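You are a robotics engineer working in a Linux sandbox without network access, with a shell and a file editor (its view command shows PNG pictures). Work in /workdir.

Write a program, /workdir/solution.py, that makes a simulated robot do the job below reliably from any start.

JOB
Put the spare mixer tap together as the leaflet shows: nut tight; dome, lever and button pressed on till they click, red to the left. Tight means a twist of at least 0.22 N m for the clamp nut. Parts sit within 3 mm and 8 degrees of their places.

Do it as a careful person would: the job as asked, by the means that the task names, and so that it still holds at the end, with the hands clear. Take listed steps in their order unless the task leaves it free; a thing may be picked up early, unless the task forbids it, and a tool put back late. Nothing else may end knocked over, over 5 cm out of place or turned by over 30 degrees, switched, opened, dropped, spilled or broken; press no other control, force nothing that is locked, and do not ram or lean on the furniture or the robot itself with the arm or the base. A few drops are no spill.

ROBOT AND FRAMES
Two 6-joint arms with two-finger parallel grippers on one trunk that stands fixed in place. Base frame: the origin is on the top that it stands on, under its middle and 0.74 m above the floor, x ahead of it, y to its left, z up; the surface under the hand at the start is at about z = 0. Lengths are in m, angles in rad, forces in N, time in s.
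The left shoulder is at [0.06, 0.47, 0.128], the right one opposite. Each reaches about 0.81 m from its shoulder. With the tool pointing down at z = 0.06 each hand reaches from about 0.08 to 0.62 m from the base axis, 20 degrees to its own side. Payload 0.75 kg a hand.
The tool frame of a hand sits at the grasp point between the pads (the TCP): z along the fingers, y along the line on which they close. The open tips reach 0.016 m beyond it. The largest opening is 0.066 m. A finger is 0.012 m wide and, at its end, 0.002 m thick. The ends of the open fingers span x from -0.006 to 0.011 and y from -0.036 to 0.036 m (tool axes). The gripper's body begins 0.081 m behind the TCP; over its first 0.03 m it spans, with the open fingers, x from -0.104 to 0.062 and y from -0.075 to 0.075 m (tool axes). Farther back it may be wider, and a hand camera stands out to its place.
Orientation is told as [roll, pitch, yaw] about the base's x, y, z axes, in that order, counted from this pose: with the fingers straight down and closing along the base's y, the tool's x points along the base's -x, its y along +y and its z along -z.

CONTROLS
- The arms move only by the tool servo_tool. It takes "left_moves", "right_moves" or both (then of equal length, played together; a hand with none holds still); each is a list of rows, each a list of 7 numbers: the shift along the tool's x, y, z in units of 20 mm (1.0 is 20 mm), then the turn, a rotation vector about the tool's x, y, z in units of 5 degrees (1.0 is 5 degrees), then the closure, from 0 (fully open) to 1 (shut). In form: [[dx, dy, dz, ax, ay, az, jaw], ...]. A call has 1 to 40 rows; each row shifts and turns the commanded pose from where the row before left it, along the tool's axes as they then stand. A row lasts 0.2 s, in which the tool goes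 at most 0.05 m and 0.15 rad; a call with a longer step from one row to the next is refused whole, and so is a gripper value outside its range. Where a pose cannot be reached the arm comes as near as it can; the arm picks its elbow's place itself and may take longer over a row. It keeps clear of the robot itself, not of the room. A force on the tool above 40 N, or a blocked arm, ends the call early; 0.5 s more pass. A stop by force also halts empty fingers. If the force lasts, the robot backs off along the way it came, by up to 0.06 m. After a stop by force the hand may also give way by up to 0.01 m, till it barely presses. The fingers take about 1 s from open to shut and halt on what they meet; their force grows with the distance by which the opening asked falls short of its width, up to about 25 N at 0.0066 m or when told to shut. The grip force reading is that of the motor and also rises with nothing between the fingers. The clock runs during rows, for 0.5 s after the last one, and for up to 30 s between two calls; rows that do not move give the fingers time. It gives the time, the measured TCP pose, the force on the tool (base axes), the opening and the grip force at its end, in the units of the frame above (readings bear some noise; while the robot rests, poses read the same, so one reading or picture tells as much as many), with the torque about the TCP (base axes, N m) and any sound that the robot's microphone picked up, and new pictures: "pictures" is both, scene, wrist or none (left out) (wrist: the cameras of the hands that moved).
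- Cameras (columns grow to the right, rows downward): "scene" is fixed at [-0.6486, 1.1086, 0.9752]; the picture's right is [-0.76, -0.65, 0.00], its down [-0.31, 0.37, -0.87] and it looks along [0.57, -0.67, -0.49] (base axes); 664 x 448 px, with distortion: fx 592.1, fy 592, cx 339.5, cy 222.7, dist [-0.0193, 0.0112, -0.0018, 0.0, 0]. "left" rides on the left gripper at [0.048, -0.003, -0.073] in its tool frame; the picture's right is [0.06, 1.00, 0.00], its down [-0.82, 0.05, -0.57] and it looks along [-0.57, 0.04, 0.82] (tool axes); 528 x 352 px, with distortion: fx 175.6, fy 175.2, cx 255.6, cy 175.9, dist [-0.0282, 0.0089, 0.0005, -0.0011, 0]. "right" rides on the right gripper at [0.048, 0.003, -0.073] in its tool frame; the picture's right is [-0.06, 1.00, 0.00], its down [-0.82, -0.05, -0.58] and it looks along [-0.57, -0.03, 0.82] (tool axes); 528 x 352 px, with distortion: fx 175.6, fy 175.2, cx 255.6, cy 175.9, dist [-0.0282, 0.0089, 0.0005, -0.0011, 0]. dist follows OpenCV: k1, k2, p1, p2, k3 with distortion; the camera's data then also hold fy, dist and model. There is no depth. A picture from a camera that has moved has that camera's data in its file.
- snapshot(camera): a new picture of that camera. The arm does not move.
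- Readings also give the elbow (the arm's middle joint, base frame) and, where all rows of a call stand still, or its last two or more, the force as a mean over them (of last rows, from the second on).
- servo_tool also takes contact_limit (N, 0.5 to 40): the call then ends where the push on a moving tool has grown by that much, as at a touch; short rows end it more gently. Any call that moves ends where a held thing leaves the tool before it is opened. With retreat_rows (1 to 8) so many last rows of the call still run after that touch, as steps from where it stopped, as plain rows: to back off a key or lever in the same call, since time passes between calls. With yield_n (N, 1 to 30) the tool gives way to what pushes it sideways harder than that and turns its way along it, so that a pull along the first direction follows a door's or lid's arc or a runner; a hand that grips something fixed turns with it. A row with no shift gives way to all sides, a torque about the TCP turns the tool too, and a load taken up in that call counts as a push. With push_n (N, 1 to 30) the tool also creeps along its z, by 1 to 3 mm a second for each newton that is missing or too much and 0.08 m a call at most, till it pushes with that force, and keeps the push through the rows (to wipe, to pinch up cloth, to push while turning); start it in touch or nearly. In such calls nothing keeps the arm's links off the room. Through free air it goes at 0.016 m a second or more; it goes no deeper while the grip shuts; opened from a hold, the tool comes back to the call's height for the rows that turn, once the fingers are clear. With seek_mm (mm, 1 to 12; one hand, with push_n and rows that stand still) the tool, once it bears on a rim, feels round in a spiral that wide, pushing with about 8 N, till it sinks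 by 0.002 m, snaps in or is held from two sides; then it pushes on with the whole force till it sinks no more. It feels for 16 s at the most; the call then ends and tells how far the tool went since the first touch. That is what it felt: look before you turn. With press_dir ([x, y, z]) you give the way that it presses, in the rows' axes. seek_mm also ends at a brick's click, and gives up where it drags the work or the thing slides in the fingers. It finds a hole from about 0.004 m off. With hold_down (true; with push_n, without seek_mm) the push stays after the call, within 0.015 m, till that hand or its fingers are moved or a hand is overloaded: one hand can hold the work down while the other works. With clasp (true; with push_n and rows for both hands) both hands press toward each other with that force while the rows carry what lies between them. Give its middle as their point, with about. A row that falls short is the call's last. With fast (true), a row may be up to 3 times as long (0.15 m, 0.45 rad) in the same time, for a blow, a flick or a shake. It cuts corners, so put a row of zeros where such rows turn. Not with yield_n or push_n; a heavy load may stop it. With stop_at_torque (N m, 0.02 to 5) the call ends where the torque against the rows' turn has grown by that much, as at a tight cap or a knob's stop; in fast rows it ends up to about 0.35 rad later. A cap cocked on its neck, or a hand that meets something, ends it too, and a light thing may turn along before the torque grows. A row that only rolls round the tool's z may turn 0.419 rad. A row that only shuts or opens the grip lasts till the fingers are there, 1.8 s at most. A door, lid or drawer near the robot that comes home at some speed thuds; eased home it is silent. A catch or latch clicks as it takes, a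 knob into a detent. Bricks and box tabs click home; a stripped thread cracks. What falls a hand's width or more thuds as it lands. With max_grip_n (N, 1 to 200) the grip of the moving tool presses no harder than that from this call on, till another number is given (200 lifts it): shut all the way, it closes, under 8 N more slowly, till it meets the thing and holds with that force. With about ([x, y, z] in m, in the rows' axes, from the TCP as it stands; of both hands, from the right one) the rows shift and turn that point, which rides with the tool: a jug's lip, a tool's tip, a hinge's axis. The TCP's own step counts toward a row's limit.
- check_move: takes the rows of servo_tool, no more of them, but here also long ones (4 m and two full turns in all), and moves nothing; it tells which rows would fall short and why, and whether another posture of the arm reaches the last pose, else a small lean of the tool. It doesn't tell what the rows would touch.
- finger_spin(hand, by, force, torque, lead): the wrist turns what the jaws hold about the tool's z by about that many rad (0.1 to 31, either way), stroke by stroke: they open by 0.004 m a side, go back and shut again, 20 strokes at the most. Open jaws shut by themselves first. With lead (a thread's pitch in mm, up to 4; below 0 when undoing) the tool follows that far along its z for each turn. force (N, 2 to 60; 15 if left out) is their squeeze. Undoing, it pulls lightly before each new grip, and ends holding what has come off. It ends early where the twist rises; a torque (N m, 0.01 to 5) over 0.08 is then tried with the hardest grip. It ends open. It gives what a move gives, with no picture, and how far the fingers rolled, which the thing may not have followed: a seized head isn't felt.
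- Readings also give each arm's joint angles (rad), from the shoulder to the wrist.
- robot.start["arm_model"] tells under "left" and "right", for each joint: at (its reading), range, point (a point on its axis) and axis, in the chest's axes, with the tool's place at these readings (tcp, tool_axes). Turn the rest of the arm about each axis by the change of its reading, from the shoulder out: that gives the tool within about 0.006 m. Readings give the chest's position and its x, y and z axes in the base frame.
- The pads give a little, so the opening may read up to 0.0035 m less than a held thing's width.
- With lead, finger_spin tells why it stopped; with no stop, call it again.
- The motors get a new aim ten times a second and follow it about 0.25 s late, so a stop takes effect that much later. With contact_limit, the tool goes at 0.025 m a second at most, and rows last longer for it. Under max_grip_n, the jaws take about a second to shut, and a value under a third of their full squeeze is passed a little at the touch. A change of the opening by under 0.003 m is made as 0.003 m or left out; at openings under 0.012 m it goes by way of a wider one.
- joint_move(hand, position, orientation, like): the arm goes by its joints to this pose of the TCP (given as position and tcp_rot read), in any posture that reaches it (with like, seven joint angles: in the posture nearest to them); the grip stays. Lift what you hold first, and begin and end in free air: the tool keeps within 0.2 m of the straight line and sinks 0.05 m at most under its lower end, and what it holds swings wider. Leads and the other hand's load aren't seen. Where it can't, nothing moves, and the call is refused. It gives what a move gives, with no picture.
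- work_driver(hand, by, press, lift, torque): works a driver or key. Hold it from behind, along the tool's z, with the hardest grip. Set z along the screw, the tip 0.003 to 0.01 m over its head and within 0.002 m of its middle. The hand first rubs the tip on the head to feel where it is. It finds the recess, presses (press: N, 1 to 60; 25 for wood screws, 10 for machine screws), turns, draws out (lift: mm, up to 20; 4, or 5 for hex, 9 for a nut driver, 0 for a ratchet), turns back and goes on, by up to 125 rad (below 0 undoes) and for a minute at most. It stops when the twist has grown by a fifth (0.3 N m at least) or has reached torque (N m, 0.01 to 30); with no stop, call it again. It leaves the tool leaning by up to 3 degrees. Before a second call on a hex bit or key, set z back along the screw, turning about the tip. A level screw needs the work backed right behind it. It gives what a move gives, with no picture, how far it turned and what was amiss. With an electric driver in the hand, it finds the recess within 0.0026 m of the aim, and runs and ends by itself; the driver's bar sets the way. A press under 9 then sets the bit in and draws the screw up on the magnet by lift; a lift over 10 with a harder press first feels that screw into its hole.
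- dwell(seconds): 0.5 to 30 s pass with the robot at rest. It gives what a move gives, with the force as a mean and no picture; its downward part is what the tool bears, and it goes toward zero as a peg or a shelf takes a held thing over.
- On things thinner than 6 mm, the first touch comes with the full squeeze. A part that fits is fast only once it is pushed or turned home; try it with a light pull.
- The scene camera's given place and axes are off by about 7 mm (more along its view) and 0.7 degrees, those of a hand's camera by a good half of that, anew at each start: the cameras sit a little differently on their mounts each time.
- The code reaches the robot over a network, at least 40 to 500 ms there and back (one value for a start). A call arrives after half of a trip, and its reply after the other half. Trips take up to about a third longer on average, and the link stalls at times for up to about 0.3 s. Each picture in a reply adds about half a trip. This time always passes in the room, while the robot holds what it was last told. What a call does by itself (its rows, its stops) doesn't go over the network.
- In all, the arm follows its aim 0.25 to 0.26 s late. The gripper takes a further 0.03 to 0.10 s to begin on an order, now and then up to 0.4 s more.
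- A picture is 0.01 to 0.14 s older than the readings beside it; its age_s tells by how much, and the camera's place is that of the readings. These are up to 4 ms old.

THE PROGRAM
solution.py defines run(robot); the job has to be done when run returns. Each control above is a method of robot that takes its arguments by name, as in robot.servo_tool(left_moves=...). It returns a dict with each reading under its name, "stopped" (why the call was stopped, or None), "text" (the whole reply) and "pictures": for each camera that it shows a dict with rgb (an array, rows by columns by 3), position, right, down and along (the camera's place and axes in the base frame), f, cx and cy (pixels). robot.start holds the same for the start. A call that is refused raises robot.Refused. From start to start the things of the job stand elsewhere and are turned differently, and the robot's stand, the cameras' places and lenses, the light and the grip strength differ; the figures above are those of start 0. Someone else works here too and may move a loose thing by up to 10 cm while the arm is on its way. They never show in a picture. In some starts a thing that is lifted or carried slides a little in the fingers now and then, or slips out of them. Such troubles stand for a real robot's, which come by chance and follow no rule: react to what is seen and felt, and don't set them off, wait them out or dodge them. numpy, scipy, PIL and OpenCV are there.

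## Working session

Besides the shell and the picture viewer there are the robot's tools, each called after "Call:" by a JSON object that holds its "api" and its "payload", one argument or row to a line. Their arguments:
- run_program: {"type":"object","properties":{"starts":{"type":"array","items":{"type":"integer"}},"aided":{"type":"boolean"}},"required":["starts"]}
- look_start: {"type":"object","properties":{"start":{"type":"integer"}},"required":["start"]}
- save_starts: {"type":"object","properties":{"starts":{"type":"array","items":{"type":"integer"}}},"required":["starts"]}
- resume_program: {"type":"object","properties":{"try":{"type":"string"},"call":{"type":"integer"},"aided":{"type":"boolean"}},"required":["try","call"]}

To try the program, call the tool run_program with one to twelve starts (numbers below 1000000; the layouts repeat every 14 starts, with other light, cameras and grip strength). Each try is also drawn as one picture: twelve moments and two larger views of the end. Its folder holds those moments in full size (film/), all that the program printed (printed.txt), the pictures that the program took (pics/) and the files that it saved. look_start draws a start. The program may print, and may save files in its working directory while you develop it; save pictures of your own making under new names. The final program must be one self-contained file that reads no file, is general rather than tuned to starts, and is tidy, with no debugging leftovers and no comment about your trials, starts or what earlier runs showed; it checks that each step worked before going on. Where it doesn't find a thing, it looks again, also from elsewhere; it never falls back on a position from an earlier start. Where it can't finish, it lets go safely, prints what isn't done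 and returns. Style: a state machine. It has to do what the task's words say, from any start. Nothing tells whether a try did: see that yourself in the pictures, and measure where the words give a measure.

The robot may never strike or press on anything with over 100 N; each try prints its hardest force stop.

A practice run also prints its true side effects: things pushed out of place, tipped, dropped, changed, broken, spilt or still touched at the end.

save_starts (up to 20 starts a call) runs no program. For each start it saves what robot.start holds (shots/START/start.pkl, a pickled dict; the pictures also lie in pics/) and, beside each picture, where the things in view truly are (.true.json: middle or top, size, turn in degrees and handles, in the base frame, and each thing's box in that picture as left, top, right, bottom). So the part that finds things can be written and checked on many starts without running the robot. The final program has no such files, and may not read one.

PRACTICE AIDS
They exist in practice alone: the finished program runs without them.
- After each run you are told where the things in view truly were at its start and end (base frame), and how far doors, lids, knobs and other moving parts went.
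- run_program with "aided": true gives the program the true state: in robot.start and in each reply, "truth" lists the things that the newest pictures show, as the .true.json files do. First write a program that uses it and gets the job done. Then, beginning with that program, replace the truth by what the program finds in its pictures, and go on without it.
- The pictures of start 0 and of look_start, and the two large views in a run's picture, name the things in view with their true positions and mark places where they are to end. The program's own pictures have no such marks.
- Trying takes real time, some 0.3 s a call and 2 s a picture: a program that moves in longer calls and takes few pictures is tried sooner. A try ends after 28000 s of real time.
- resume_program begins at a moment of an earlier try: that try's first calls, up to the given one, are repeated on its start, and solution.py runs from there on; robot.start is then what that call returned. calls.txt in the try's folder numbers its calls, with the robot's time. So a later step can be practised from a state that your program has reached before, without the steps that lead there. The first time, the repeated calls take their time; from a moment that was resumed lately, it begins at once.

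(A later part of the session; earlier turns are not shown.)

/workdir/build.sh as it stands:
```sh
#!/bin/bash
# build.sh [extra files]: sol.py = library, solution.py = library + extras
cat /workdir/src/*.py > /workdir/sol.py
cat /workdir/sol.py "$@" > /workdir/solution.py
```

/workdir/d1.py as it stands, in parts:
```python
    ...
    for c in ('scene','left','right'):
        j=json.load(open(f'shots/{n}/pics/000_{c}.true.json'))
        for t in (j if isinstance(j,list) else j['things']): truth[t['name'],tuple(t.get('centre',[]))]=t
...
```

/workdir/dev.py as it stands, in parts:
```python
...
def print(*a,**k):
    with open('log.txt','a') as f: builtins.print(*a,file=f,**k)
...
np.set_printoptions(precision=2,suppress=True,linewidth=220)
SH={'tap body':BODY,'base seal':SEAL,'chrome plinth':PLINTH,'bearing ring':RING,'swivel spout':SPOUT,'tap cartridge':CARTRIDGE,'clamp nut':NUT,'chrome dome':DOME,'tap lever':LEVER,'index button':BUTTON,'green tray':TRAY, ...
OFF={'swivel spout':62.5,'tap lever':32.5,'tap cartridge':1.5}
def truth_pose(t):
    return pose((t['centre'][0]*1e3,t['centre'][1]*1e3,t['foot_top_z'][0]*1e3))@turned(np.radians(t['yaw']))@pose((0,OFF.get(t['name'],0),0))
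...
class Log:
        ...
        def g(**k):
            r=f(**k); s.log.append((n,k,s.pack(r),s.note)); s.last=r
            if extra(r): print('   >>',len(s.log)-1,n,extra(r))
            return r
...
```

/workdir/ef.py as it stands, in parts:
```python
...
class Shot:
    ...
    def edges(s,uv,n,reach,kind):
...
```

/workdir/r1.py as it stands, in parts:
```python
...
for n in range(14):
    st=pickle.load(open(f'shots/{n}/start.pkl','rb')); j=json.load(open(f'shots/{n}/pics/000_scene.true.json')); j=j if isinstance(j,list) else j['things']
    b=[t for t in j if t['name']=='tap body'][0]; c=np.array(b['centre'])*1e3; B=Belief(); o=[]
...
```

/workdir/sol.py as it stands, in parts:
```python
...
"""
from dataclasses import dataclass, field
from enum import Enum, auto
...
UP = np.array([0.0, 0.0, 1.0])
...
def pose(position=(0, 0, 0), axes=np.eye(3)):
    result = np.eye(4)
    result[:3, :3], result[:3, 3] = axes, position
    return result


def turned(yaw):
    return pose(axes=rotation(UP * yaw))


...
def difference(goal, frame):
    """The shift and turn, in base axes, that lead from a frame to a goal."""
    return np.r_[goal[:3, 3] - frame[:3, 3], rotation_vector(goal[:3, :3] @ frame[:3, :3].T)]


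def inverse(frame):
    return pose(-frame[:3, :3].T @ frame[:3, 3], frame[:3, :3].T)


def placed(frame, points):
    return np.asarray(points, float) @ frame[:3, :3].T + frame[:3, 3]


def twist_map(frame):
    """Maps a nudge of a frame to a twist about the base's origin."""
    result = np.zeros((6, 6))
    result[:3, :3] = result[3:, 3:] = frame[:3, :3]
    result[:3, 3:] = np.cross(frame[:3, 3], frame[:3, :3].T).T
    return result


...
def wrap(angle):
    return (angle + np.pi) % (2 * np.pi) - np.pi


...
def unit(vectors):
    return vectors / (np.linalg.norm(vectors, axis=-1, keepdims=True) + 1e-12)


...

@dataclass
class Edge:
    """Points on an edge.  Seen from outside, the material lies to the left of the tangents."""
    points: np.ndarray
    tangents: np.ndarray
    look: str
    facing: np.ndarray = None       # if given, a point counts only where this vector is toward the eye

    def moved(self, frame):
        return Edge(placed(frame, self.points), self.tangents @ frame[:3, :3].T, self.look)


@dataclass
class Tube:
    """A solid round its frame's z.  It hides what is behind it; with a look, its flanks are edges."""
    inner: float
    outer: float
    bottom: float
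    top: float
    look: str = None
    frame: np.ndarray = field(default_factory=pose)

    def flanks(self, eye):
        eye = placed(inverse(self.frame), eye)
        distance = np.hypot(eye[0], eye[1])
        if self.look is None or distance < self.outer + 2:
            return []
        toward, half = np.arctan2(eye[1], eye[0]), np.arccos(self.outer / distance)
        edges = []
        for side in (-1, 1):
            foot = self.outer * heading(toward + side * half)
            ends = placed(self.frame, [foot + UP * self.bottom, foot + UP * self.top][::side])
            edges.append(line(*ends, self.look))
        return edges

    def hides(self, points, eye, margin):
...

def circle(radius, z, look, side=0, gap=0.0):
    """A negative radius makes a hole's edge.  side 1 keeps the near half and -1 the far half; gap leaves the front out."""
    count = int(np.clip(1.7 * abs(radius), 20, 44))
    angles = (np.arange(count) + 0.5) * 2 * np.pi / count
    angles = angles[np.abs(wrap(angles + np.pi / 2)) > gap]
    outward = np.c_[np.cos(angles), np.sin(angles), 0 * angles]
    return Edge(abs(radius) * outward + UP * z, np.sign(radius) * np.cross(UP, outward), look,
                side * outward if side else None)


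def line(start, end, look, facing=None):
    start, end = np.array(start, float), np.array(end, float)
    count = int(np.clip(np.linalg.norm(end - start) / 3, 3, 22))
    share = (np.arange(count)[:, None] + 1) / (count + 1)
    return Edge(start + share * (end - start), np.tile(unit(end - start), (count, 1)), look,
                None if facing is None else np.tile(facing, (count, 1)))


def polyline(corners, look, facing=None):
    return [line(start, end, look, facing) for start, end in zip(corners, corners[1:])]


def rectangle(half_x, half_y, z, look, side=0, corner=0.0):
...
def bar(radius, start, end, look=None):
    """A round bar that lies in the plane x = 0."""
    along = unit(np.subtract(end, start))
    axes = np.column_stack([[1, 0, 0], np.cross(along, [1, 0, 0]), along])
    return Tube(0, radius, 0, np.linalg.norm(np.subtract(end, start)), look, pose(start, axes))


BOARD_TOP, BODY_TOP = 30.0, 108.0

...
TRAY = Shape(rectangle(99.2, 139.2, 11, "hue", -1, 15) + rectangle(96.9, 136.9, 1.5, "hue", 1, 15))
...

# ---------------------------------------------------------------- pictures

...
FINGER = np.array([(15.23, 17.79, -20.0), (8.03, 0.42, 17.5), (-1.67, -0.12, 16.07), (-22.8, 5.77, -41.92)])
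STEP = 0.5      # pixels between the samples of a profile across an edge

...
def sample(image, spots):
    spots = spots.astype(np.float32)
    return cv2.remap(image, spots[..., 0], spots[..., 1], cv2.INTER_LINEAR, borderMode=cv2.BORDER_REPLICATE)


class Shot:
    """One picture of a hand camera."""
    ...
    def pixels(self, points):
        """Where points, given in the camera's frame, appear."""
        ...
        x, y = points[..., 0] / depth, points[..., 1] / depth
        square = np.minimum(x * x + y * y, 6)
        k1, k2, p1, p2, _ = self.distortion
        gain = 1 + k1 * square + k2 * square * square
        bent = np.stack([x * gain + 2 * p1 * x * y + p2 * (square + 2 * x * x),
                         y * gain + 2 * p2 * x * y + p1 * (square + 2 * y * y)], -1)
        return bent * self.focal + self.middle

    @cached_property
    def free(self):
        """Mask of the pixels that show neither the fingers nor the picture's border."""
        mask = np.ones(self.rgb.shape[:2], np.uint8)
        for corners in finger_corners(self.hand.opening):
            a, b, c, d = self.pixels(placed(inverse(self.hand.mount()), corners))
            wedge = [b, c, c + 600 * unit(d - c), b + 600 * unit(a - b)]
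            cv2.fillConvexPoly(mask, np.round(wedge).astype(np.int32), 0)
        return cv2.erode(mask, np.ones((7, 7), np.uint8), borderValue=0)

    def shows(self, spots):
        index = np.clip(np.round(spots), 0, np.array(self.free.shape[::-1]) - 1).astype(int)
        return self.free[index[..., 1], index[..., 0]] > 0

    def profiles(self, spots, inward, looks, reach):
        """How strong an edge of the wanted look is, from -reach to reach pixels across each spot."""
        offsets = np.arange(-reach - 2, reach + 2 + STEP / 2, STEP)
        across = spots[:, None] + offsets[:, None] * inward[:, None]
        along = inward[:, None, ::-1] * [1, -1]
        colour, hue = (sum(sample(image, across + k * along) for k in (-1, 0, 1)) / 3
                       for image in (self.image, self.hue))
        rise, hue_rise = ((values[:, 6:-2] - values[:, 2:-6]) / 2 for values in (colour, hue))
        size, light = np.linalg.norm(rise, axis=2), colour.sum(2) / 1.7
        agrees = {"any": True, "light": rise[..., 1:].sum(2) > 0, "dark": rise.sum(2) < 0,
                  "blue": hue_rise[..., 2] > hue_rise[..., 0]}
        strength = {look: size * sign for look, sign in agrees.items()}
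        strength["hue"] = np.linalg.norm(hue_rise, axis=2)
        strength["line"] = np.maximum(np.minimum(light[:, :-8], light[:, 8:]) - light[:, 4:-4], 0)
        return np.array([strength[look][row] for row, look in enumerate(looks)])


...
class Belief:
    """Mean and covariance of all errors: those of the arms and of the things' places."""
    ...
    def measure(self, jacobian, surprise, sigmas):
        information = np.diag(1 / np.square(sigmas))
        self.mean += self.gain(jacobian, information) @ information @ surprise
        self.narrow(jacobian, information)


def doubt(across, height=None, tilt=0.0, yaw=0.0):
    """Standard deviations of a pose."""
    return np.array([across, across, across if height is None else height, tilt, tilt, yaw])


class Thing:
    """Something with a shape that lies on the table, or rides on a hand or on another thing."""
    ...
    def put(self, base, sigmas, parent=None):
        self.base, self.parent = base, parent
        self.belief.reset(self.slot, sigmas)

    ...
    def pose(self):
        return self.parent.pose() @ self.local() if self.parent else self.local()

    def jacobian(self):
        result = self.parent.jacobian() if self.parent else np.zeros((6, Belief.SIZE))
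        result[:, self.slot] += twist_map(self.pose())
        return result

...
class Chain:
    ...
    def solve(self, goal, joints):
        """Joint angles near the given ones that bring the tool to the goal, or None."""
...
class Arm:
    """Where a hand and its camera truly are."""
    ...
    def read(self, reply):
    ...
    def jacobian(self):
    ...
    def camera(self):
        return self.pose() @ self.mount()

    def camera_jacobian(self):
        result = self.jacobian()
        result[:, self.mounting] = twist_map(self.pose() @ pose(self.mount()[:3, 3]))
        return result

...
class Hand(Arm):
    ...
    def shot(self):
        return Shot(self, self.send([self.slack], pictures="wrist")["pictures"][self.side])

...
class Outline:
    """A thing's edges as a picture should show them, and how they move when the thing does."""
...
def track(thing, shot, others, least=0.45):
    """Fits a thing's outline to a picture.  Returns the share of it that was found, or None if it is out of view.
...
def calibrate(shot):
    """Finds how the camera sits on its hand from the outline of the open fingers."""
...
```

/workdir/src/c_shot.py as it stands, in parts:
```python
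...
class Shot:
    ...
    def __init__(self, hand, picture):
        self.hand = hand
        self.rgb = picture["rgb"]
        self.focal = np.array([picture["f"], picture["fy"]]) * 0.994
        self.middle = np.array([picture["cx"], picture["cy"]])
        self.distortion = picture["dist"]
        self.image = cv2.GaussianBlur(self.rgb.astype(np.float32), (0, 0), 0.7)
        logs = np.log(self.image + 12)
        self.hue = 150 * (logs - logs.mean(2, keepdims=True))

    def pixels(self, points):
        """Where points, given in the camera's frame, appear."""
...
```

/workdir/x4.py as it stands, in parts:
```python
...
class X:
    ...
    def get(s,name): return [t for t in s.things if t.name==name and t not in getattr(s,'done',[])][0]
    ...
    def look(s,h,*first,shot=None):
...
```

```bash
cd /workdir && python - <<'E'
s=open('src/b_shapes.py').read()
a=s.index('@dataclass\nclass Edge'); b=s.index('@dataclass\nclass Tube')
s=s[:a]+'''@dataclass
class Edge:
    """Points on an edge or on a stroke of paint.  Seen from outside, the material lies to the left of the tangents."""
    points: np.ndarray
    tangents: np.ndarray
    look: str
    facing: np.ndarray = None       # if given, a point counts only where this vector is toward the eye

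    def moved(self, frame):
        turn = frame[:3, :3].T
        return Edge(placed(frame, self.points), self.tangents @ turn, self.look,
                    None if self.facing is None else self.facing @ turn)

    @property
    def round(self):
        radii = np.hypot(*self.points[:, :2].T)
        return np.ptp(radii) < 3 and np.hypot(*self.points[:, :2].mean(0)) < 0.3 * radii.mean()


'''+s[b:]
s=s.replace('''    def flanks(self, eye):''','''    def moved(self, frame):
        return replace(self, frame=frame @ self.frame)

    @property
    def round(self):
        return np.hypot(*self.frame[:2, 3]) < 3

    def flanks(self, eye):''')
a=s.index('@dataclass\nclass Shape'); b=s.index('def circle')
s=s[:a]+'''@dataclass
class Shape:
    edges: list
    tubes: list
    paints: list

    def __add__(self, other):
        return Shape(self.edges + other.edges, self.tubes + other.tubes, self.paints + other.paints)

    def moved(self, frame):
        return Shape(*([item.moved(frame) for item in items] for items in (self.edges, self.tubes, self.paints)))

    def core(self):
        """What looks the same however the shape is turned."""
        return Shape(*([item for item in items if item.round] for items in (self.edges, self.tubes, self.paints)))

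    def visible(self, edges, eye):
        """Points, tangents, looks and edge numbers of what an eye in the shape's frame can see of some edges."""
        points = np.vstack([edge.points for edge in edges])
        number = np.repeat(np.arange(len(edges)), [len(edge.points) for edge in edges])
        seen = np.concatenate([np.ones(len(edge.points), bool) if edge.facing is None
                               else (edge.facing * (eye - edge.points)).sum(1) > 0 for edge in edges])
        for tube in self.tubes:
            seen &= ~tube.hides(points, eye, -0.3)
        looks = np.array([edge.look for edge in edges])[number]
        return points[seen], np.vstack([edge.tangents for edge in edges])[seen], looks[seen], number[seen]

    def outline(self, eye):
        return self.visible(self.edges + [edge for tube in self.tubes for edge in tube.flanks(eye)], eye)


'''+s[b:]
a=s.index('BOARD_TOP, BODY_TOP =')
s=s[:a]+'''def tray(paint):
    return Shape(rectangle(99.2, 139.2, 11, "hue", -1, 15) + rectangle(96.9, 136.9, 1.5, "hue", 1, 15), [],
                 [circle(88, TRAY_FLOOR, paint), *rectangle(91, 131, TRAY_FLOOR, paint), *rectangle(108, 148, 5, "not " + paint)])


TRAY_FLOOR, BOARD_TOP, BODY_TOP = 4.0, 30.0, 108.0

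BODY = Shape([circle(20.8, 106.3, "any", -1, gap=0.25), circle(-18.05, BODY_TOP, "any", gap=0.25),
              circle(20.7, 31.2, "any"), circle(20.6, 55.5, "line"), circle(20.6, 83.6, "line"),
              line([3.5, -20.5, 88], [3.5, -20.5, 106], "any"), line([-3.5, -20.5, 88], [-3.5, -20.5, 106], "any"),
              *rectangle(89.7, 69.7, BOARD_TOP, "any")],
             [Tube(18.05, 20.7, BOARD_TOP, 106.5, "any")],
             [circle(20.7, 45, "brass", 1), circle(20.7, 70, "brass", 1), circle(20.7, 95, "brass", 1),
              line([-32, -57, BOARD_TOP], [32, -57, BOARD_TOP], "ink")])
SEAL = Shape([circle(27.6, 4, "dark", -1), circle(27.6, 0, "dark", 1), circle(-21.2, 4, "dark", 1), circle(-21.2, 0, "dark", -1)],
             [Tube(21.2, 27.5, 0, 4)], [circle(24.4, 4, "black"), circle(14, 4, "not black")])
PLINTH = Shape([circle(27.6, 10, "any"), circle(-21.4, 10, "any")], [Tube(21.5, 27.5, 0, 10)],
               [circle(24.5, 10, "chrome"), circle(10, 0, "not chrome")])
RING = Shape([circle(26.4, 4.8, "light"), circle(-21.2, 4.8, "light")], [Tube(21.3, 26.3, 0, 4.8)],
             [circle(23.8, 4.8, "white"), circle(14, 4.8, "not white")])
SPOUT = Shape([circle(26.4, 40, "any"), circle(-21.1, 40, "any"), circle(26.4, 0, "any", 1),
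               circle(11.1, 54, "any").moved(pose((0, -139.5, 0)))],
              [Tube(21.1, 26.4, 0, 40, "any"), bar(7.4, (0, -32, 22.4), (0, -126, 45.7), "any"),
               Tube(0, 11, 22, 54, frame=pose((0, -139.5, 0)))],
              [circle(23.8, 40, "chrome"), line((0, -40, 32), (0, -124, 53), "chrome")])
CARTRIDGE = Shape([circle(17.4, 37, "blue"), circle(17.2, 1, "blue", 1), circle(12, 50, "light"),
                   circle(-12, 37, "blue", 1), *rectangle(4.4, 4.4, 64, "light"),
                   *polyline([(-2.8, -19.5, 36), (-2.8, -19.5, 17), (2.8, -19.5, 17), (2.8, -19.5, 36)], "light", (0, -1, 0))],
                  [Tube(0, 17.2, 0, 37, "blue"), Tube(0, 12, 37, 50), Tube(0, 4.4, 50, 64)],
                  [circle(14.7, 37, "blue"), circle(17.2, 9, "blue", 1), circle(8.5, 50, "chrome"),
                   line((0, -19.5, 18), (0, -19.5, 35), "not blue", (0, -1, 0))])
NUT = Shape([circle(24.1, 16, "any", -1), circle(-12.4, 16, "any"), circle(27.2, 0, "any", 1)],
            [Tube(12.5, 24, 0, 16), Tube(12.5, 27, 0, 3)], [circle(18, 16, "brass")])
DOME = Shape([circle(-12.5, 22, "any"), circle(28.2, 14, "any")], [Tube(12.7, 28, 0, 14), Tube(12.7, 18, 14, 21)],
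             [circle(16, 21.5, "chrome"), circle(23, 18.5, "chrome")])
LEVER = Shape([circle(7.1, 27.5, "light"), circle(21.4, 18.3, "any", gap=0.5), circle(18, 23, "any"),
               *polyline([(-7.7, -25, 18.5), (-7.7, -86, 26.8), (7.7, -86, 26.8), (7.7, -25, 18.5)], "any")],
              [Tube(0, 21.4, 0, 18.3), Tube(0, 18, 18.3, 23), Tube(0, 7, 23, 27.5)],
              [circle(3.5, 27.5, "white"), circle(13, 23, "chrome"), line((0, -28, 19), (0, -82, 26), "chrome")])
BUTTON = Shape([circle(9.9, 11, "dark"), circle(11.9, 10, "light", -1), line([0, 9, 11], [0, -9, 11], "blue")],
               [Tube(0, 11.9, 0, 10)],
               [circle(6, 11, "red blue"), line((-5, -7, 11), (-5, 7, 11), "red"), line((5, -7, 11), (5, 7, 11), "blue")])
'''
open('src/b_shapes.py','w').write(s)
s=open('src/a_geom.py').read().replace('import dataclass, field','import dataclass, field, replace'); open('src/a_geom.py','w').write(s)
s=open('src/c_shot.py').read()
s=s.replace('''STEP = 0.5 ''','''# Colours as log(green / red), log(blue / green) and log(brightness), and how much each of the three varies.
PAINTS = {"green": ((0.16, -0.24, 4.9), (0.09, 0.12, 0.5)), "yellow": ((-0.14, -0.66, 5.2), (0.07, 0.12, 0.4)),
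          "wood": ((-0.25, -0.40, 5.1), (0.07, 0.08, 0.4)), "brass": ((-0.42, -0.95, 4.9), (0.16, 0.28, 0.5)),
          "white": ((-0.02, -0.09, 5.35), (0.07, 0.08, 0.2)), "grey": ((-0.10, -0.18, 4.8), (0.08, 0.1, 0.35)),
          "black": ((-0.06, -0.12, 3.8), (0.14, 0.14, 0.35)), "red": ((-0.90, -0.12, 5.1), (0.28, 0.15, 0.5)),
          "blue": ((0.24, 0.36, 4.9), (0.16, 0.18, 0.6))}
STEP = 0.5 ''')
s=s.replace('''    def profiles(self''','''    @cached_property
    def grain(self):
        """The doubled direction of the edge at each pixel, as a vector that is shorter than 1 for a faint one."""
        logs = np.log(self.image + 12)
        dx, dy = (cv2.Sobel(logs, -1, *order, scale=1 / 8) for order in ((1, 0), (0, 1)))
        xx, xy, yy = (dx * dx).sum(2), (dx * dy).sum(2), (dy * dy).sum(2)
        return cv2.GaussianBlur(np.dstack([yy - xx, -2 * xy]) * (self.free / (xx + yy + 0.04 ** 2))[..., None], (0, 0), 0.6)

    @cached_property
    def chances(self):
        """For each paint, the chance that a pixel shows it."""
        logs = np.log(self.rgb.astype(np.float32) + 8)
        colour = np.dstack([np.diff(cv2.GaussianBlur(logs, (0, 0), 0.5)), logs.max(2)])
        odds = {paint: (1 + (((colour - mean) / spread) ** 2).sum(2) / 6) ** -4.5 / np.prod(spread)
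                for paint, (mean, spread) in PAINTS.items()}
        total = sum(odds.values())
        chances = {paint: np.float32(odd / total) for paint, odd in odds.items()}
        chances["chrome"] = chances["white"] + chances["grey"] + 0.7 * chances["black"]
        light = logs.mean(2)
        strokes = cv2.morphologyEx(cv2.GaussianBlur(light, (0, 0), 0.5), cv2.MORPH_BLACKHAT, np.ones((7, 7)))
        chances["ink"] = np.minimum(cv2.dilate(strokes, np.ones((5, 5))) / 0.35, 1)
        return chances

    def evidence(self, look):
        """From -1 to 1, how well each pixel agrees with a look such as "red blue" or "not green"."""
        words = look.split()
        agrees = 2 * sum(self.chances[word] for word in words if word != "not") - 1
        return self.free * (-agrees if "not" in words else agrees)

    def profiles(self''')
open('src/c_shot.py','w').write(s)
s=open('dev.py').read().replace("'green tray':TRAY,'yellow tray':TRAY","'green tray':tray('green'),'yellow tray':tray('yellow')"); open('dev.py','w').write(s)
E
cat > src/g_search.py <<'E'


# ---------------------------------------------------------------- searching a picture

def match(shape, shot, frame, shifts):
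    """How well a picture shows a shape at a frame, for each of some small shifts of it."""
    back = inverse(shot.hand.camera())
    to_camera = back @ frame
    eye, shifts = inverse(to_camera)[:3, 3], np.float32(shifts @ back[:3, :3].T)[:, None]
    points, _, looks, number = shape.visible(shape.paints, eye)
    spots = shot.pixels(np.float32(placed(to_camera, points)) + shifts)
    paints = [sample(shot.evidence(looks[number == k][0]), spots[:, number == k]).mean(1) for k in np.unique(number)]
    score = 0.5 * sum(paints) / max(len(paints), 1) + np.zeros(len(shifts))
    if shape.edges:
        points, tangents, _, _ = shape.outline(eye)
        near = placed(to_camera, points)
        along = shot.pixels(placed(to_camera, points + 0.01 * tangents)) - shot.pixels(near)
        angles = 2 * np.arctan2(along[:, 1], along[:, 0])
        grain = sample(shot.grain, shot.pixels(np.float32(near) + shifts))
        score += (grain[..., 0] @ np.cos(angles) + grain[..., 1] @ np.sin(angles)) / max(len(points), 1)
    return score


def square(half, count):
    """Level shifts on a grid."""
    steps = np.linspace(-half, half, count)
    return np.stack(np.meshgrid(steps, steps, [0]), -1).reshape(-1, 3)


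def search(shape, shot, floor, middle, radius):
    """The best few scores and poses of a shape that stands upright within a radius of a point.

    floor gives the heights at which it would stand."""
    core, back = shape.core(), inverse(shot.hand.camera())
    step, slack = (2.5, 2.0) if core.edges else (12.5, 50.0)
    cell = square((50 - step) / 2, int(50 / step))
    rings = int(radius / 50 + 0.5)
    places, scores = [], []
    for centre in square(50 * rings, 2 * rings + 1) + middle * [1, 1, 0]:
        near = placed(back, centre + cell)
        if np.hypot(*(centre - middle)[:2]) < radius + 35 and shot.shows(shot.pixels(near)).any() and near[:, 2].min() > 60:
            places.append(centre + cell + UP * floor(centre + cell)[:, None])
            scores.append(match(core, shot, pose(places[-1].mean(0)), places[-1] - places[-1].mean(0)))
    if not places:
        return []
    places, scores, found = np.vstack(places), np.concatenate(scores), []
    yaws = np.arange(0, 2 * np.pi, 0.06) if len(core.edges) < len(shape.edges) else np.zeros(1)
    while len(found) < 3 and scores.max() > 0.25:
        place = places[scores.argmax()]
        scores[np.linalg.norm(places - place, axis=1) < 25 + 2 * slack] = 0
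        turns, shifts = yaws, square(slack, 3 if core.edges else 11)
        for _ in range(3):
            table = np.array([match(shape, shot, pose(place) @ turned(yaw), shifts) for yaw in turns])
            best, shift = np.unravel_index(table.argmax(), table.shape)
            place, yaw = place + shifts[shift], turns[best]
            spacing = shifts[1, 1] - shifts[0, 1] + shifts[1, 0] - shifts[0, 0]
            turns, shifts = yaw + np.diff(turns[:2]).sum() * np.linspace(-1, 1, min(len(turns), 5)), square(spacing, 5)
        found.append((table.max(), pose(place) @ turned(yaw)))
    return sorted(found, key=lambda item: -item[0])


def sight(thing, shot, frame, sigmas):
    """Takes a thing to stand at a frame, as near as a search of this picture tells."""
    thing.put(frame, doubt(60, 0, 0, 0.5) + sigmas)
    relative = np.linalg.solve(twist_map(frame), thing.jacobian() - shot.hand.camera_jacobian())
    ray = unit(placed(inverse(frame), shot.hand.camera()[:3, 3]))
    across = 3.0 if thing.shape.tubes else 8.0
    thing.belief.measure(np.vstack([(np.eye(3) - np.outer(ray, ray)) @ relative[:3], relative[5]]), np.zeros(4),
                         [across, across, across, 0.06])
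E
./build.sh
cat > d2.py <<'E'
import sys,json
from sol import *
exec(open('dev.py').read())
def truths(n):
    truth={}
    for c in ('scene','left','right'):
        j=json.load(open(f'shots/{n}/pics/000_{c}.true.json'))
        for t in (j if isinstance(j,list) else j['things']): truth[t['name'],tuple(t.get('centre',[]))]=t
    return list(truth.values())
rows=[]
for n in range(int(sys.argv[1]),int(sys.argv[2])):
    st=pickle.load(open(f'shots/{n}/start.pkl','rb')); T=truths(n); ims=[]
    for s,col in (('left','green'),('right','yellow')):
        B=Belief(); arm=Arm(st,s,B); shot=Shot(arm,st['pictures'][s]); q=calibrate(shot); t0=time.time()
        tr=Thing(B,col+' tray',tray(col)); f=search(tr.shape,shot,lambda p:0*p[:,0],np.array([330,0,0.]),450)
        true=truth_pose([t for t in T if t['name']==tr.name][0])
        sight(tr,shot,f[0][1],doubt(0,.2,.002)); sh=track(tr,shot,[]); d=difference(tr.pose(),true)
        print(n,s[0],'cal %.2f'%q,np.round([x[0] for x in f],2),'share %.2f'%sh,d[:2].round(),np.degrees(wrap(2*d[5])/2).round(1),'%.1fs'%(time.time()-t0))
        things=[tr]
        for name in SH:
            if 'tray' in name: continue
            z={'tap body':0,'base seal':12,'bearing ring':12}.get(name,4)
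            trues=[tr.pose()@(turned(np.pi) if abs(d[5])>2 else np.eye(4))@inverse(true)@truth_pose(t) for t in T if t['name']==name]
            f=search(SH[name],shot,lambda p:0*p[:,0]+z,np.array([330,0,0.]),450)
            for sc,p in f:
                e=[difference(p,u) for u in trues]; e=min(e,key=lambda e:np.hypot(*e[:2])) if e else np.full(6,999.)
                near=min(T,key=lambda t:np.hypot(*(truth_pose(t)[:2,3]-p[:2,3])) if 'yaw' in t and 'tray' not in t['name'] else 999)['name']
                rows.append((n,s,name,sc,np.hypot(*e[:2]),np.degrees(e[5]),p[:3,3],near))
            for u in trues:
                th=Thing(Belief(),name,SH[name]); th.put(u,doubt(0)); o=Outline(th,shot,[])
                rows.append((n,s,name,None,len(o.spots)/o.possible,np.linalg.norm(u[:3,3]-arm.camera()[:3,3]),u[:3,3],None))
        print('   %.1fs'%(time.time()-t0),end='')
pickle.dump(rows,open(f'v/rows{sys.argv[1]}.pkl','wb'))
E
export OMP_NUM_THREADS=1 OPENBLAS_NUM_THREADS=1; python d2.py 0 3
```

```text
0 l cal 0.99 [0.77] share 0.94 [-9. -3.] -0.0 0.5s
   6.9s0 r cal 0.96 [0.9] share 0.97 [-5.  4.] 1.5 0.5s
   6.8s1 l cal 1.00 [0.88] share 0.96 [-9.  2.] 5.1 0.5s
   7.2s1 r cal 1.00 [0.76] share 1.00 [-6. -8.] 0.8 0.5s
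   6.2s2 l cal 1.00 [0.68] share 0.96 [-8. -8.] 4.8 0.5s
   6.6s2 r cal 0.97 [0.66] share 0.90 [34.  5.] -1.5 0.5s
   6.1s
```

```bash
cd /workdir && python - <<'E'
s=open('src/c_shot.py').read()
s=s.replace('''        words = look.split()
        agrees = 2 * sum(self.chances[word] for word in words if word != "not") - 1
        return self.free * (-agrees if "not" in words else agrees)
''','''        if look not in self.maps:
            agrees = 2 * sum(self.chances[word] for word in look.split() if word != "not") - 1
            self.maps[look] = self.free * (-agrees if look.startswith("not") else agrees)
        return self.maps[look]
''').replace('''        self.hue = 150 * (logs - logs.mean(2, keepdims=True))
''','''        self.hue = 150 * (logs - logs.mean(2, keepdims=True))
        self.maps = {}
''')
open('src/c_shot.py','w').write(s)
E
./build.sh; export OMP_NUM_THREADS=1 OPENBLAS_NUM_THREADS=1; (python d2.py 0 17 > v/o0.txt & python d2.py 17 34 > v/o17.txt; wait); cat v/o0.txt v/o17.txt | awk '{print}' | python -c "
import sys,re
L=sys.stdin.read().split('\n')
for l in L:
    m=re.search(r'cal ([\d.]+) \[(.*?)\] share ([\d.]+) \[(.*?)\]',l)
    if m and (float(m[1])<.85 or float(m[3])<.8 or float(m[2].split()[0])<.55 or len(m[2].split())>1 or max(abs(float(x)) for x in m[4].split())>25): print(l)
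"
cat > d3.py <<'E'
import pickle,numpy as np,sys
np.set_printoptions(precision=2,suppress=True,linewidth=200)
R=pickle.load(open('v/rows0.pkl','rb'))+pickle.load(open('v/rows17.pkl','rb'))
for name in dict.fromkeys(r[2] for r in R):
    good=[r for r in R if r[2]==name and r[3] is not None and r[4]<15]; bad=[r for r in R if r[2]==name and r[3] is not None and r[4]>=15]
    vis=[r for r in R if r[2]==name and r[3] is None and r[4]>.9 and r[5]<380]
    sc=[max([g[3] for g in good if g[:2]==v[:2] and np.linalg.norm((g[6]-v[6])[:2])<15],default=0) for v in vis]
    print('%-14s'%name,'vis',len(vis),np.percentile(sc,[0,5,10,25,50,90]) if vis else '','yaw>10',[(g[0],g[1][0],round(float(g[3]),2),round(g[5])) for g in good if abs(g[5])>10 and g[3]>.6][:6] if name.split()[-1] in('body','spout','cartridge','lever','button') else '')
    print('     bad',[(b[0],b[1][0],round(float(b[3]),2),b[7].split()[-1]) for b in sorted(bad,key=lambda b:-b[3])[:7]])
E
python d3.py
```

```text
   5.1s2 r cal 0.97 [0.66] share 0.90 [34.  5.] -1.5 0.3s
   5.0s3 l cal 1.00 [0.83] share 0.74 [-0.  9.] -0.5 0.3s
   4.5s18 l cal 1.00 [0.64] share 0.79 [-6.  0.] -1.0 0.3s
   5.2s19 l cal 1.00 [0.69] share 0.69 [ 18. -20.] -0.6 0.3sTraceback (most recent call last):
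  File "/workdir/d2.py", line 17, in <module>
    sight(tr,shot,f[0][1],doubt(0,.2,.002)); sh=track(tr,shot,[]); d=difference(tr.pose(),true)
                  ~^^^
IndexError: list index out of range
Traceback (most recent call last):
  File "/workdir/d2.py", line 17, in <module>
    sight(tr,shot,f[0][1],doubt(0,.2,.002)); sh=track(tr,shot,[]); d=difference(tr.pose(),true)
                  ~^^^
IndexError: list index out of range
Traceback (most recent call last):
  File "/workdir/d3.py", line 3, in <module>
    R=pickle.load(open('v/rows0.pkl','rb'))+pickle.load(open('v/rows17.pkl','rb'))
                                                        ~~~~^^^^^^^^^^^^^^^^^^^^^
FileNotFoundError: [Errno 2] No such file or directory: 'v/rows17.pkl'
```

```bash
cd /workdir && tail -n1 v/o0.txt v/o17.txt | cut -c1-100; grep -c . v/o0.txt v/o17.txt; python - <<'E'
import cv2,numpy as np,pickle
from sol import *
a=len(open('v/o0.txt').read().strip().split('\n'))-1; b=len(open('v/o17.txt').read().strip().split('\n'))-1
ims=[]
for n,s in ((a//2,['left','right'][a%2]),(17+b//2,['left','right'][b%2])):
    st=pickle.load(open(f'shots/{n}/start.pkl','rb')); arm=Arm(st,s,Belief()); shot=Shot(arm,st['pictures'][s]); calibrate(shot); print(n,s)
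    c=shot.chances; ims.append(np.hstack([shot.rgb[...,::-1]]+[np.uint8(255*np.dstack([c[k] for k in ks])) for ks in (('blue','green','red'),('wood','yellow','brass'))]))
cv2.imwrite('v/a.png',np.vstack(ims))
E
```

```text
==> v/o0.txt <==
   4.6s
==> v/o17.txt <==
   5.0s
v/o0.txt:10
v/o17.txt:18
4 right
25 right
```

View /workdir/v/a.png

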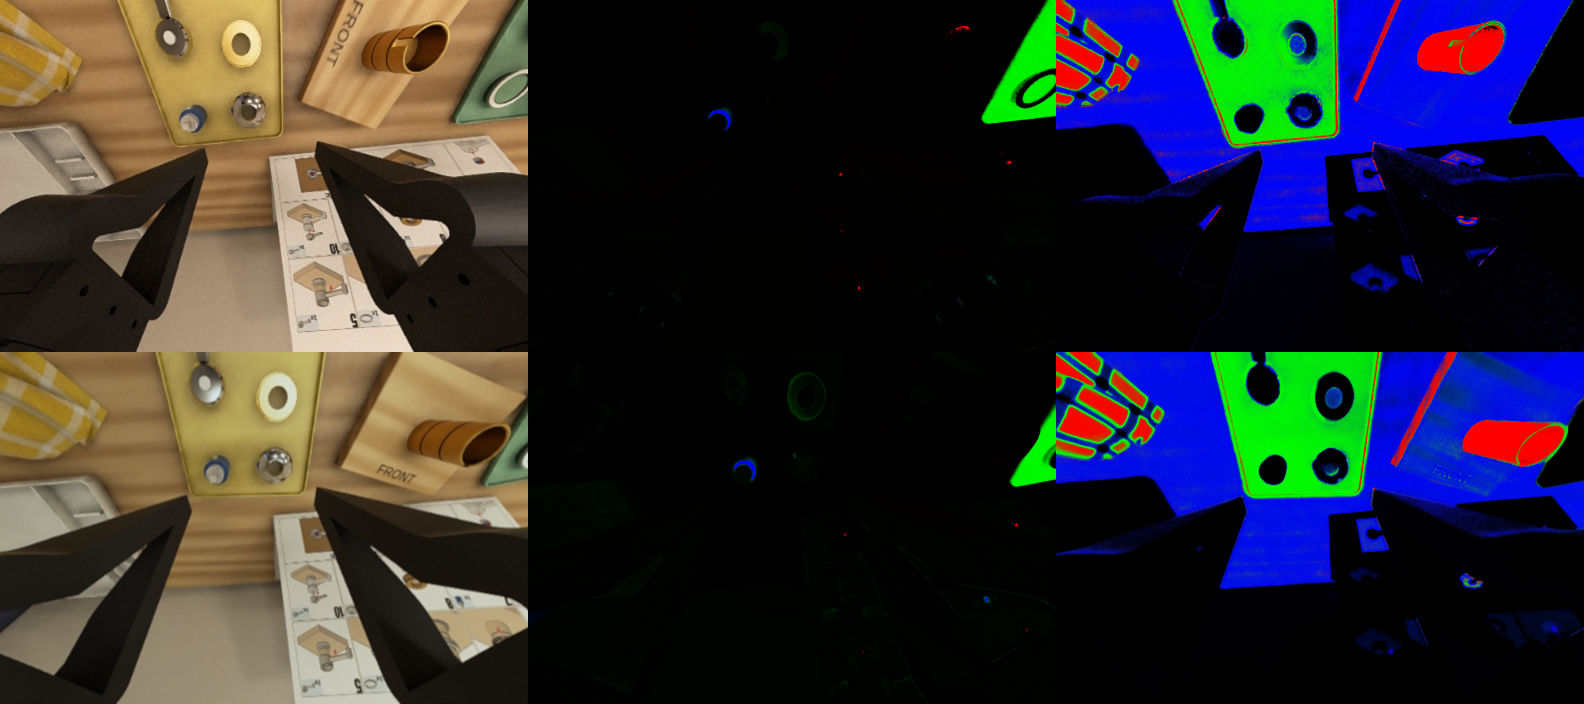

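```bash
cd /workdir && python - <<'E'
s=open('src/c_shot.py').read()
s=s.replace('''"blue": ((0.24, 0.36, 4.9), (0.16, 0.18, 0.6))}''','''"blue": ((0.24, 0.36, 4.9), (0.16, 0.18, 0.6)), "glare": ((-0.04, -0.33, 5.5), (0.06, 0.16, 0.07))}''')
open('src/c_shot.py','w').write(s)
s=open('src/b_shapes.py').read()
s=s.replace('[circle(88, TRAY_FLOOR, paint), *rect','[circle(90, TRAY_FLOOR, paint), circle(20, TRAY_FLOOR, paint),\n                  *rect').replace('circle(18, 16, "brass")','circle(18, 16, "brass glare")')
open('src/b_shapes.py','w').write(s)
s=open('src/g_search.py').read()
s=s.replace('scores.max() > 0.25','scores.max() > (0.3 if core.edges else 0.1)')
open('src/g_search.py','w').write(s)
E
cat > d2.sh <<'F'
./build.sh; export OMP_NUM_THREADS=1 OPENBLAS_NUM_THREADS=1; (python d2.py 0 17 > v/o0.txt & python d2.py 17 34 > v/o17.txt; wait); cat v/o0.txt v/o17.txt | python -c "
import sys,re
L=sys.stdin.read().split('\n')
for l in L:
    m=re.search(r'cal ([\d.]+) \[(.*?)\] share ([\d.]+) \[(.*?)\]',l)
    if m and (float(m[1])<.85 or float(m[3])<.7 or float(m[2].split()[0])<.5 or max(map(float,m[2].split()[1:]),default=0)>.4 or max(abs(float(x)) for x in m[4].split())>25): print(l)
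"; python d3.py
F
bash d2.sh
```

```text
0 l cal 0.99 [0.78 0.41 0.3 ] share 0.94 [-9. -3.] -0.0 0.7s
   4.8s1 l cal 1.00 [0.83 0.57] share 0.96 [-9.  2.] 5.1 0.5s
   4.5s1 r cal 1.00 [0.78 0.59] share 1.00 [ -2. -10.] 0.8 0.5s
   4.0s2 l cal 1.00 [0.69 0.47] share 0.96 [-8. -8.] 4.8 0.5s
   4.8s2 r cal 0.97 [0.69 0.67] share 0.98 [-8.  5.] -1.5 0.5s
   4.6s3 l cal 1.00 [0.83 0.6  0.28] share 0.73 [-1.  9.] -0.5 0.7s
   4.2s4 r cal 1.00 [0.74 0.58] share 1.00 [ 1. -7.] 1.8 0.5s
   4.4s5 l cal 1.00 [1.07 0.57 0.55] share 0.87 [ 1. -9.] -1.1 0.7s
   5.1s5 r cal 0.96 [0.94 0.48 0.33] share 0.93 [-1. -8.] 4.1 0.7s
   4.7s6 l cal 0.99 [1.12 0.62 0.57] share 0.94 [ 2. -5.] -2.3 0.7s
   5.0s6 r cal 0.99 [0.85 0.6  0.3 ] share 0.98 [-5.  7.] -0.4 0.7s
   5.1s7 l cal 1.00 [0.65 0.53] share 0.94 [ 2. -7.] 0.9 0.5s
   4.6s7 r cal 1.00 [1.07 0.43] share 1.00 [2. 2.] 5.5 0.5s
   5.0s8 l cal 1.00 [0.94 0.54 0.3 ] share 0.96 [  3. -21.] -0.8 0.7s
   3.8s9 l cal 0.99 [0.91 0.57 0.55] share 1.00 [-1.  2.] 1.6 0.7s
   5.3s9 r cal 1.00 [0.79 0.42 0.33] share 1.00 [-5. -5.] -0.6 0.7s
   5.0s10 l cal 1.00 [0.79 0.56] share 0.68 [-9.  5.] 3.0 0.5s
   4.2s11 l cal 0.96 [0.75 0.51 0.31] share 1.00 [-4. -4.] 1.0 0.7s
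   4.4s11 r cal 1.00 [0.75 0.54] share 1.00 [ 2. -9.] 1.5 0.5s
   4.0s12 l cal 0.97 [0.8  0.54 0.27] share 1.00 [ 3. -1.] -0.4 0.6s
   4.6s12 r cal 0.99 [0.68 0.45] share 1.00 [-15.  -6.] -1.9 0.5s
   4.5s13 l cal 0.97 [0.75 0.42] share 0.96 [ -4. -10.] -2.4 0.5s
   4.0s14 l cal 1.00 [0.8  0.42 0.3 ] share 0.94 [-5.  7.] 0.3 0.7s
   4.5s14 r cal 0.99 [1.05 0.5 ] share 1.00 [-8.  7.] 1.6 0.5s
   4.8s15 l cal 1.00 [0.76 0.51] share 1.00 [-9. -3.] 5.2 0.5s
   4.4s15 r cal 1.00 [0.72 0.43] share 1.00 [ 3. -4.] 1.0 0.5s
   4.5s16 r cal 1.00 [0.71 0.53] share 1.00 [-11.  -3.] -1.9 0.5s
   4.2s17 l cal 0.99 [0.71 0.53] share 0.98 [ 6. -0.] -0.2 0.5s
   4.4s17 r cal 1.00 [0.67 0.5 ] share 1.00 [-9. -7.] -0.5 0.5s
   4.2s18 l cal 1.00 [0.66 0.55] share 0.93 [ 3. -0.] -0.8 0.5s
   4.6s20 l cal 1.00 [1.07 0.54 0.27] share 0.98 [  3. -11.] -1.8 0.7s
   4.8s20 r cal 1.00 [1.06 0.41 0.23] share 0.99 [-11.   1.] 0.2 0.7s
   4.9s21 l cal 1.00 [0.81 0.48] share 1.00 [-0.  4.] 1.4 0.5s
   4.2s21 r cal 1.00 [1.06 0.45] share 1.00 [10.  5.] 5.5 0.5s
   4.7s22 l cal 0.99 [0.86 0.56] share 0.96 [-7. -1.] -0.6 0.5s
   4.5s22 r cal 0.99 [0.75 0.43] share 1.00 [-8. -7.] -2.4 0.5s
   4.7s23 l cal 1.00 [0.74 0.48] share 0.89 [ 6. -6.] 1.8 0.5s
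   4.5s23 r cal 0.94 [0.66 0.42 0.42] share 0.95 [-3.  3.] -0.5 0.7s
   4.1s26 l cal 0.99 [0.81 0.56 0.27] share 1.00 [ 5. -6.] -0.5 0.7s
   5.0s26 r cal 0.89 [0.96 0.48] share 1.00 [-12.  -6.] -1.6 0.5s
   4.6s27 l cal 0.97 [1.06 0.64] share 0.99 [ -4. -11.] -2.2 0.5s
   4.4s28 l cal 1.00 [0.86 0.6 ] share 0.95 [-3. -4.] 0.3 0.5s
   4.4s28 r cal 0.99 [1.03 0.46 0.32] share 0.99 [-8.  9.] 1.5 0.6s
   4.7s29 l cal 1.00 [0.82 0.57] share 0.98 [-17.  -3.] 4.9 0.5sTraceback (most recent call last):
  File "/workdir/d2.py", line 17, in <module>
    sight(tr,shot,f[0][1],doubt(0,.2,.002)); sh=track(tr,shot,[]); d=difference(tr.pose(),true)
                  ~^^^
IndexError: list index out of range
Traceback (most recent call last):
  File "/workdir/d3.py", line 3, in <module>
    R=pickle.load(open('v/rows0.pkl','rb'))+pickle.load(open('v/rows17.pkl','rb'))
                                                        ~~~~^^^^^^^^^^^^^^^^^^^^^
FileNotFoundError: [Errno 2] No such file or directory: 'v/rows17.pkl'
```

```bash
cd /workdir && sed -i 's/ or max(map(float,m\[2\].split()\[1:\]),default=0)>.4//' d2.sh && sed -i "s/^        true=truth_pose/        if not f: print(n,s,'cal 0.0 [0] share 0 [0]'); continue\n        true=truth_pose/" d2.py && bash d2.sh
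```

```text
   5.3s10 l cal 1.00 [0.79 0.56] share 0.68 [-9.  5.] 3.0 0.5s
   5.1s30 left cal 0.0 [0] share 0 [0]
tap body       vis 29 [0.89 0.91 0.96 1.01 1.08 1.19] yaw>10 []
     bad [(16, 'r', 0.72, 'body'), (25, 'r', 0.71, 'body'), (5, 'l', 0.69, 'body'), (33, 'l', 0.69, 'body'), (32, 'l', 0.68, 'body'), (4, 'l', 0.67, 'body'), (10, 'l', 0.67, 'body')]
base seal      vis 12 [1.21 1.22 1.22 1.27 1.32 1.4 ] yaw>10 
     bad [(28, 'r', 1.05, 'plinth'), (0, 'r', 1.03, 'plinth'), (6, 'r', 1.02, 'plinth'), (24, 'r', 0.96, 'plinth'), (15, 'r', 0.96, 'plinth'), (20, 'r', 0.95, 'plinth'), (23, 'l', 0.93, 'ring')]
chrome plinth  vis 15 [0.   0.79 1.14 1.25 1.27 1.29] yaw>10 
     bad [(5, 'l', 1.42, 'ring'), (13, 'l', 1.41, 'ring'), (5, 'l', 1.41, 'ring'), (33, 'l', 1.4, 'ring'), (12, 'l', 1.4, 'ring'), (13, 'l', 1.4, 'ring'), (33, 'l', 1.4, 'ring')]
bearing ring   vis 58 [1.17 1.23 1.24 1.27 1.34 1.38] yaw>10 
     bad [(3, 'r', 1.27, 'ring'), (8, 'r', 1.26, 'ring'), (19, 'r', 1.03, 'plinth'), (17, 'r', 0.99, 'ring'), (31, 'r', 0.97, 'plinth'), (20, 'r', 0.94, 'plinth'), (21, 'r', 0.93, 'plinth')]
swivel spout   vis 1 [0.97 0.97 0.97 0.97 0.97 0.97] yaw>10 [(0, 'r', 0.83, 15), (2, 'r', 0.72, 15), (21, 'r', 0.78, 19), (22, 'r', 0.88, 12)]
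     bad [(6, 'r', 1.02, 'spout'), (31, 'l', 0.94, 'leaflet'), (5, 'l', 0.94, 'leaflet'), (13, 'l', 0.94, 'leaflet'), (33, 'l', 0.93, 'leaflet'), (12, 'l', 0.92, 'leaflet'), (7, 'l', 0.91, 'leaflet')]
tap cartridge  vis 6 [0.82 0.84 0.85 0.9  0.94 0.97] yaw>10 [(1, 'r', 0.9, -121), (2, 'r', 0.68, 30), (4, 'r', 0.94, -102), (7, 'r', 0.73, -98), (8, 'r', 0.93, 26), (9, 'l', 1.06, 10)]
     bad [(8, 'l', 0.98, 'cartridge'), (29, 'l', 0.86, 'cartridge'), (25, 'l', 0.66, 'cartridge'), (19, 'l', 0.59, 'dome'), (1, 'l', 0.58, 'cartridge'), (12, 'l', 0.51, 'leaflet'), (33, 'r', 0.48, 'lever')]
clamp nut      vis 34 [0.   0.   0.   0.47 0.68 1.01] yaw>10 
     bad [(29, 'l', 1.31, 'nut'), (25, 'l', 1.28, 'nut'), (8, 'l', 1.25, 'nut'), (12, 'l', 1.24, 'nut'), (11, 'l', 1.21, 'nut'), (3, 'r', 1.1, 'body'), (21, 'l', 1.09, 'body')]
chrome dome    vis 29 [0.72 0.78 0.83 0.89 0.97 1.05] yaw>10 
     bad [(13, 'r', 1.13, 'leaflet'), (20, 'r', 1.13, 'leaflet'), (22, 'r', 1.12, 'leaflet'), (9, 'r', 1.12, 'leaflet'), (6, 'r', 1.11, 'leaflet'), (7, 'r', 1.1, 'leaflet'), (26, 'r', 1.1, 'leaflet')]
tap lever      vis 23 [0.84 0.87 0.96 1.01 1.14 1.23] yaw>10 []
     bad [(26, 'r', 0.88, 'leaflet'), (15, 'r', 0.85, 'dome'), (12, 'r', 0.84, 'leaflet'), (6, 'r', 0.84, 'dome'), (12, 'l', 0.82, 'leaflet'), (25, 'r', 0.82, 'ring'), (24, 'l', 0.81, 'leaflet')]
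index button   vis 9 [1.06 1.11 1.15 1.2  1.29 1.36] yaw>10 []
     bad [(14, 'l', 0.8, 'leaflet'), (21, 'l', 0.77, 'leaflet'), (22, 'l', 0.74, 'leaflet'), (15, 'l', 0.71, 'leaflet'), (11, 'l', 0.7, 'leaflet'), (19, 'l', 0.68, 'leaflet'), (31, 'l', 0.67, 'leaflet')]
```

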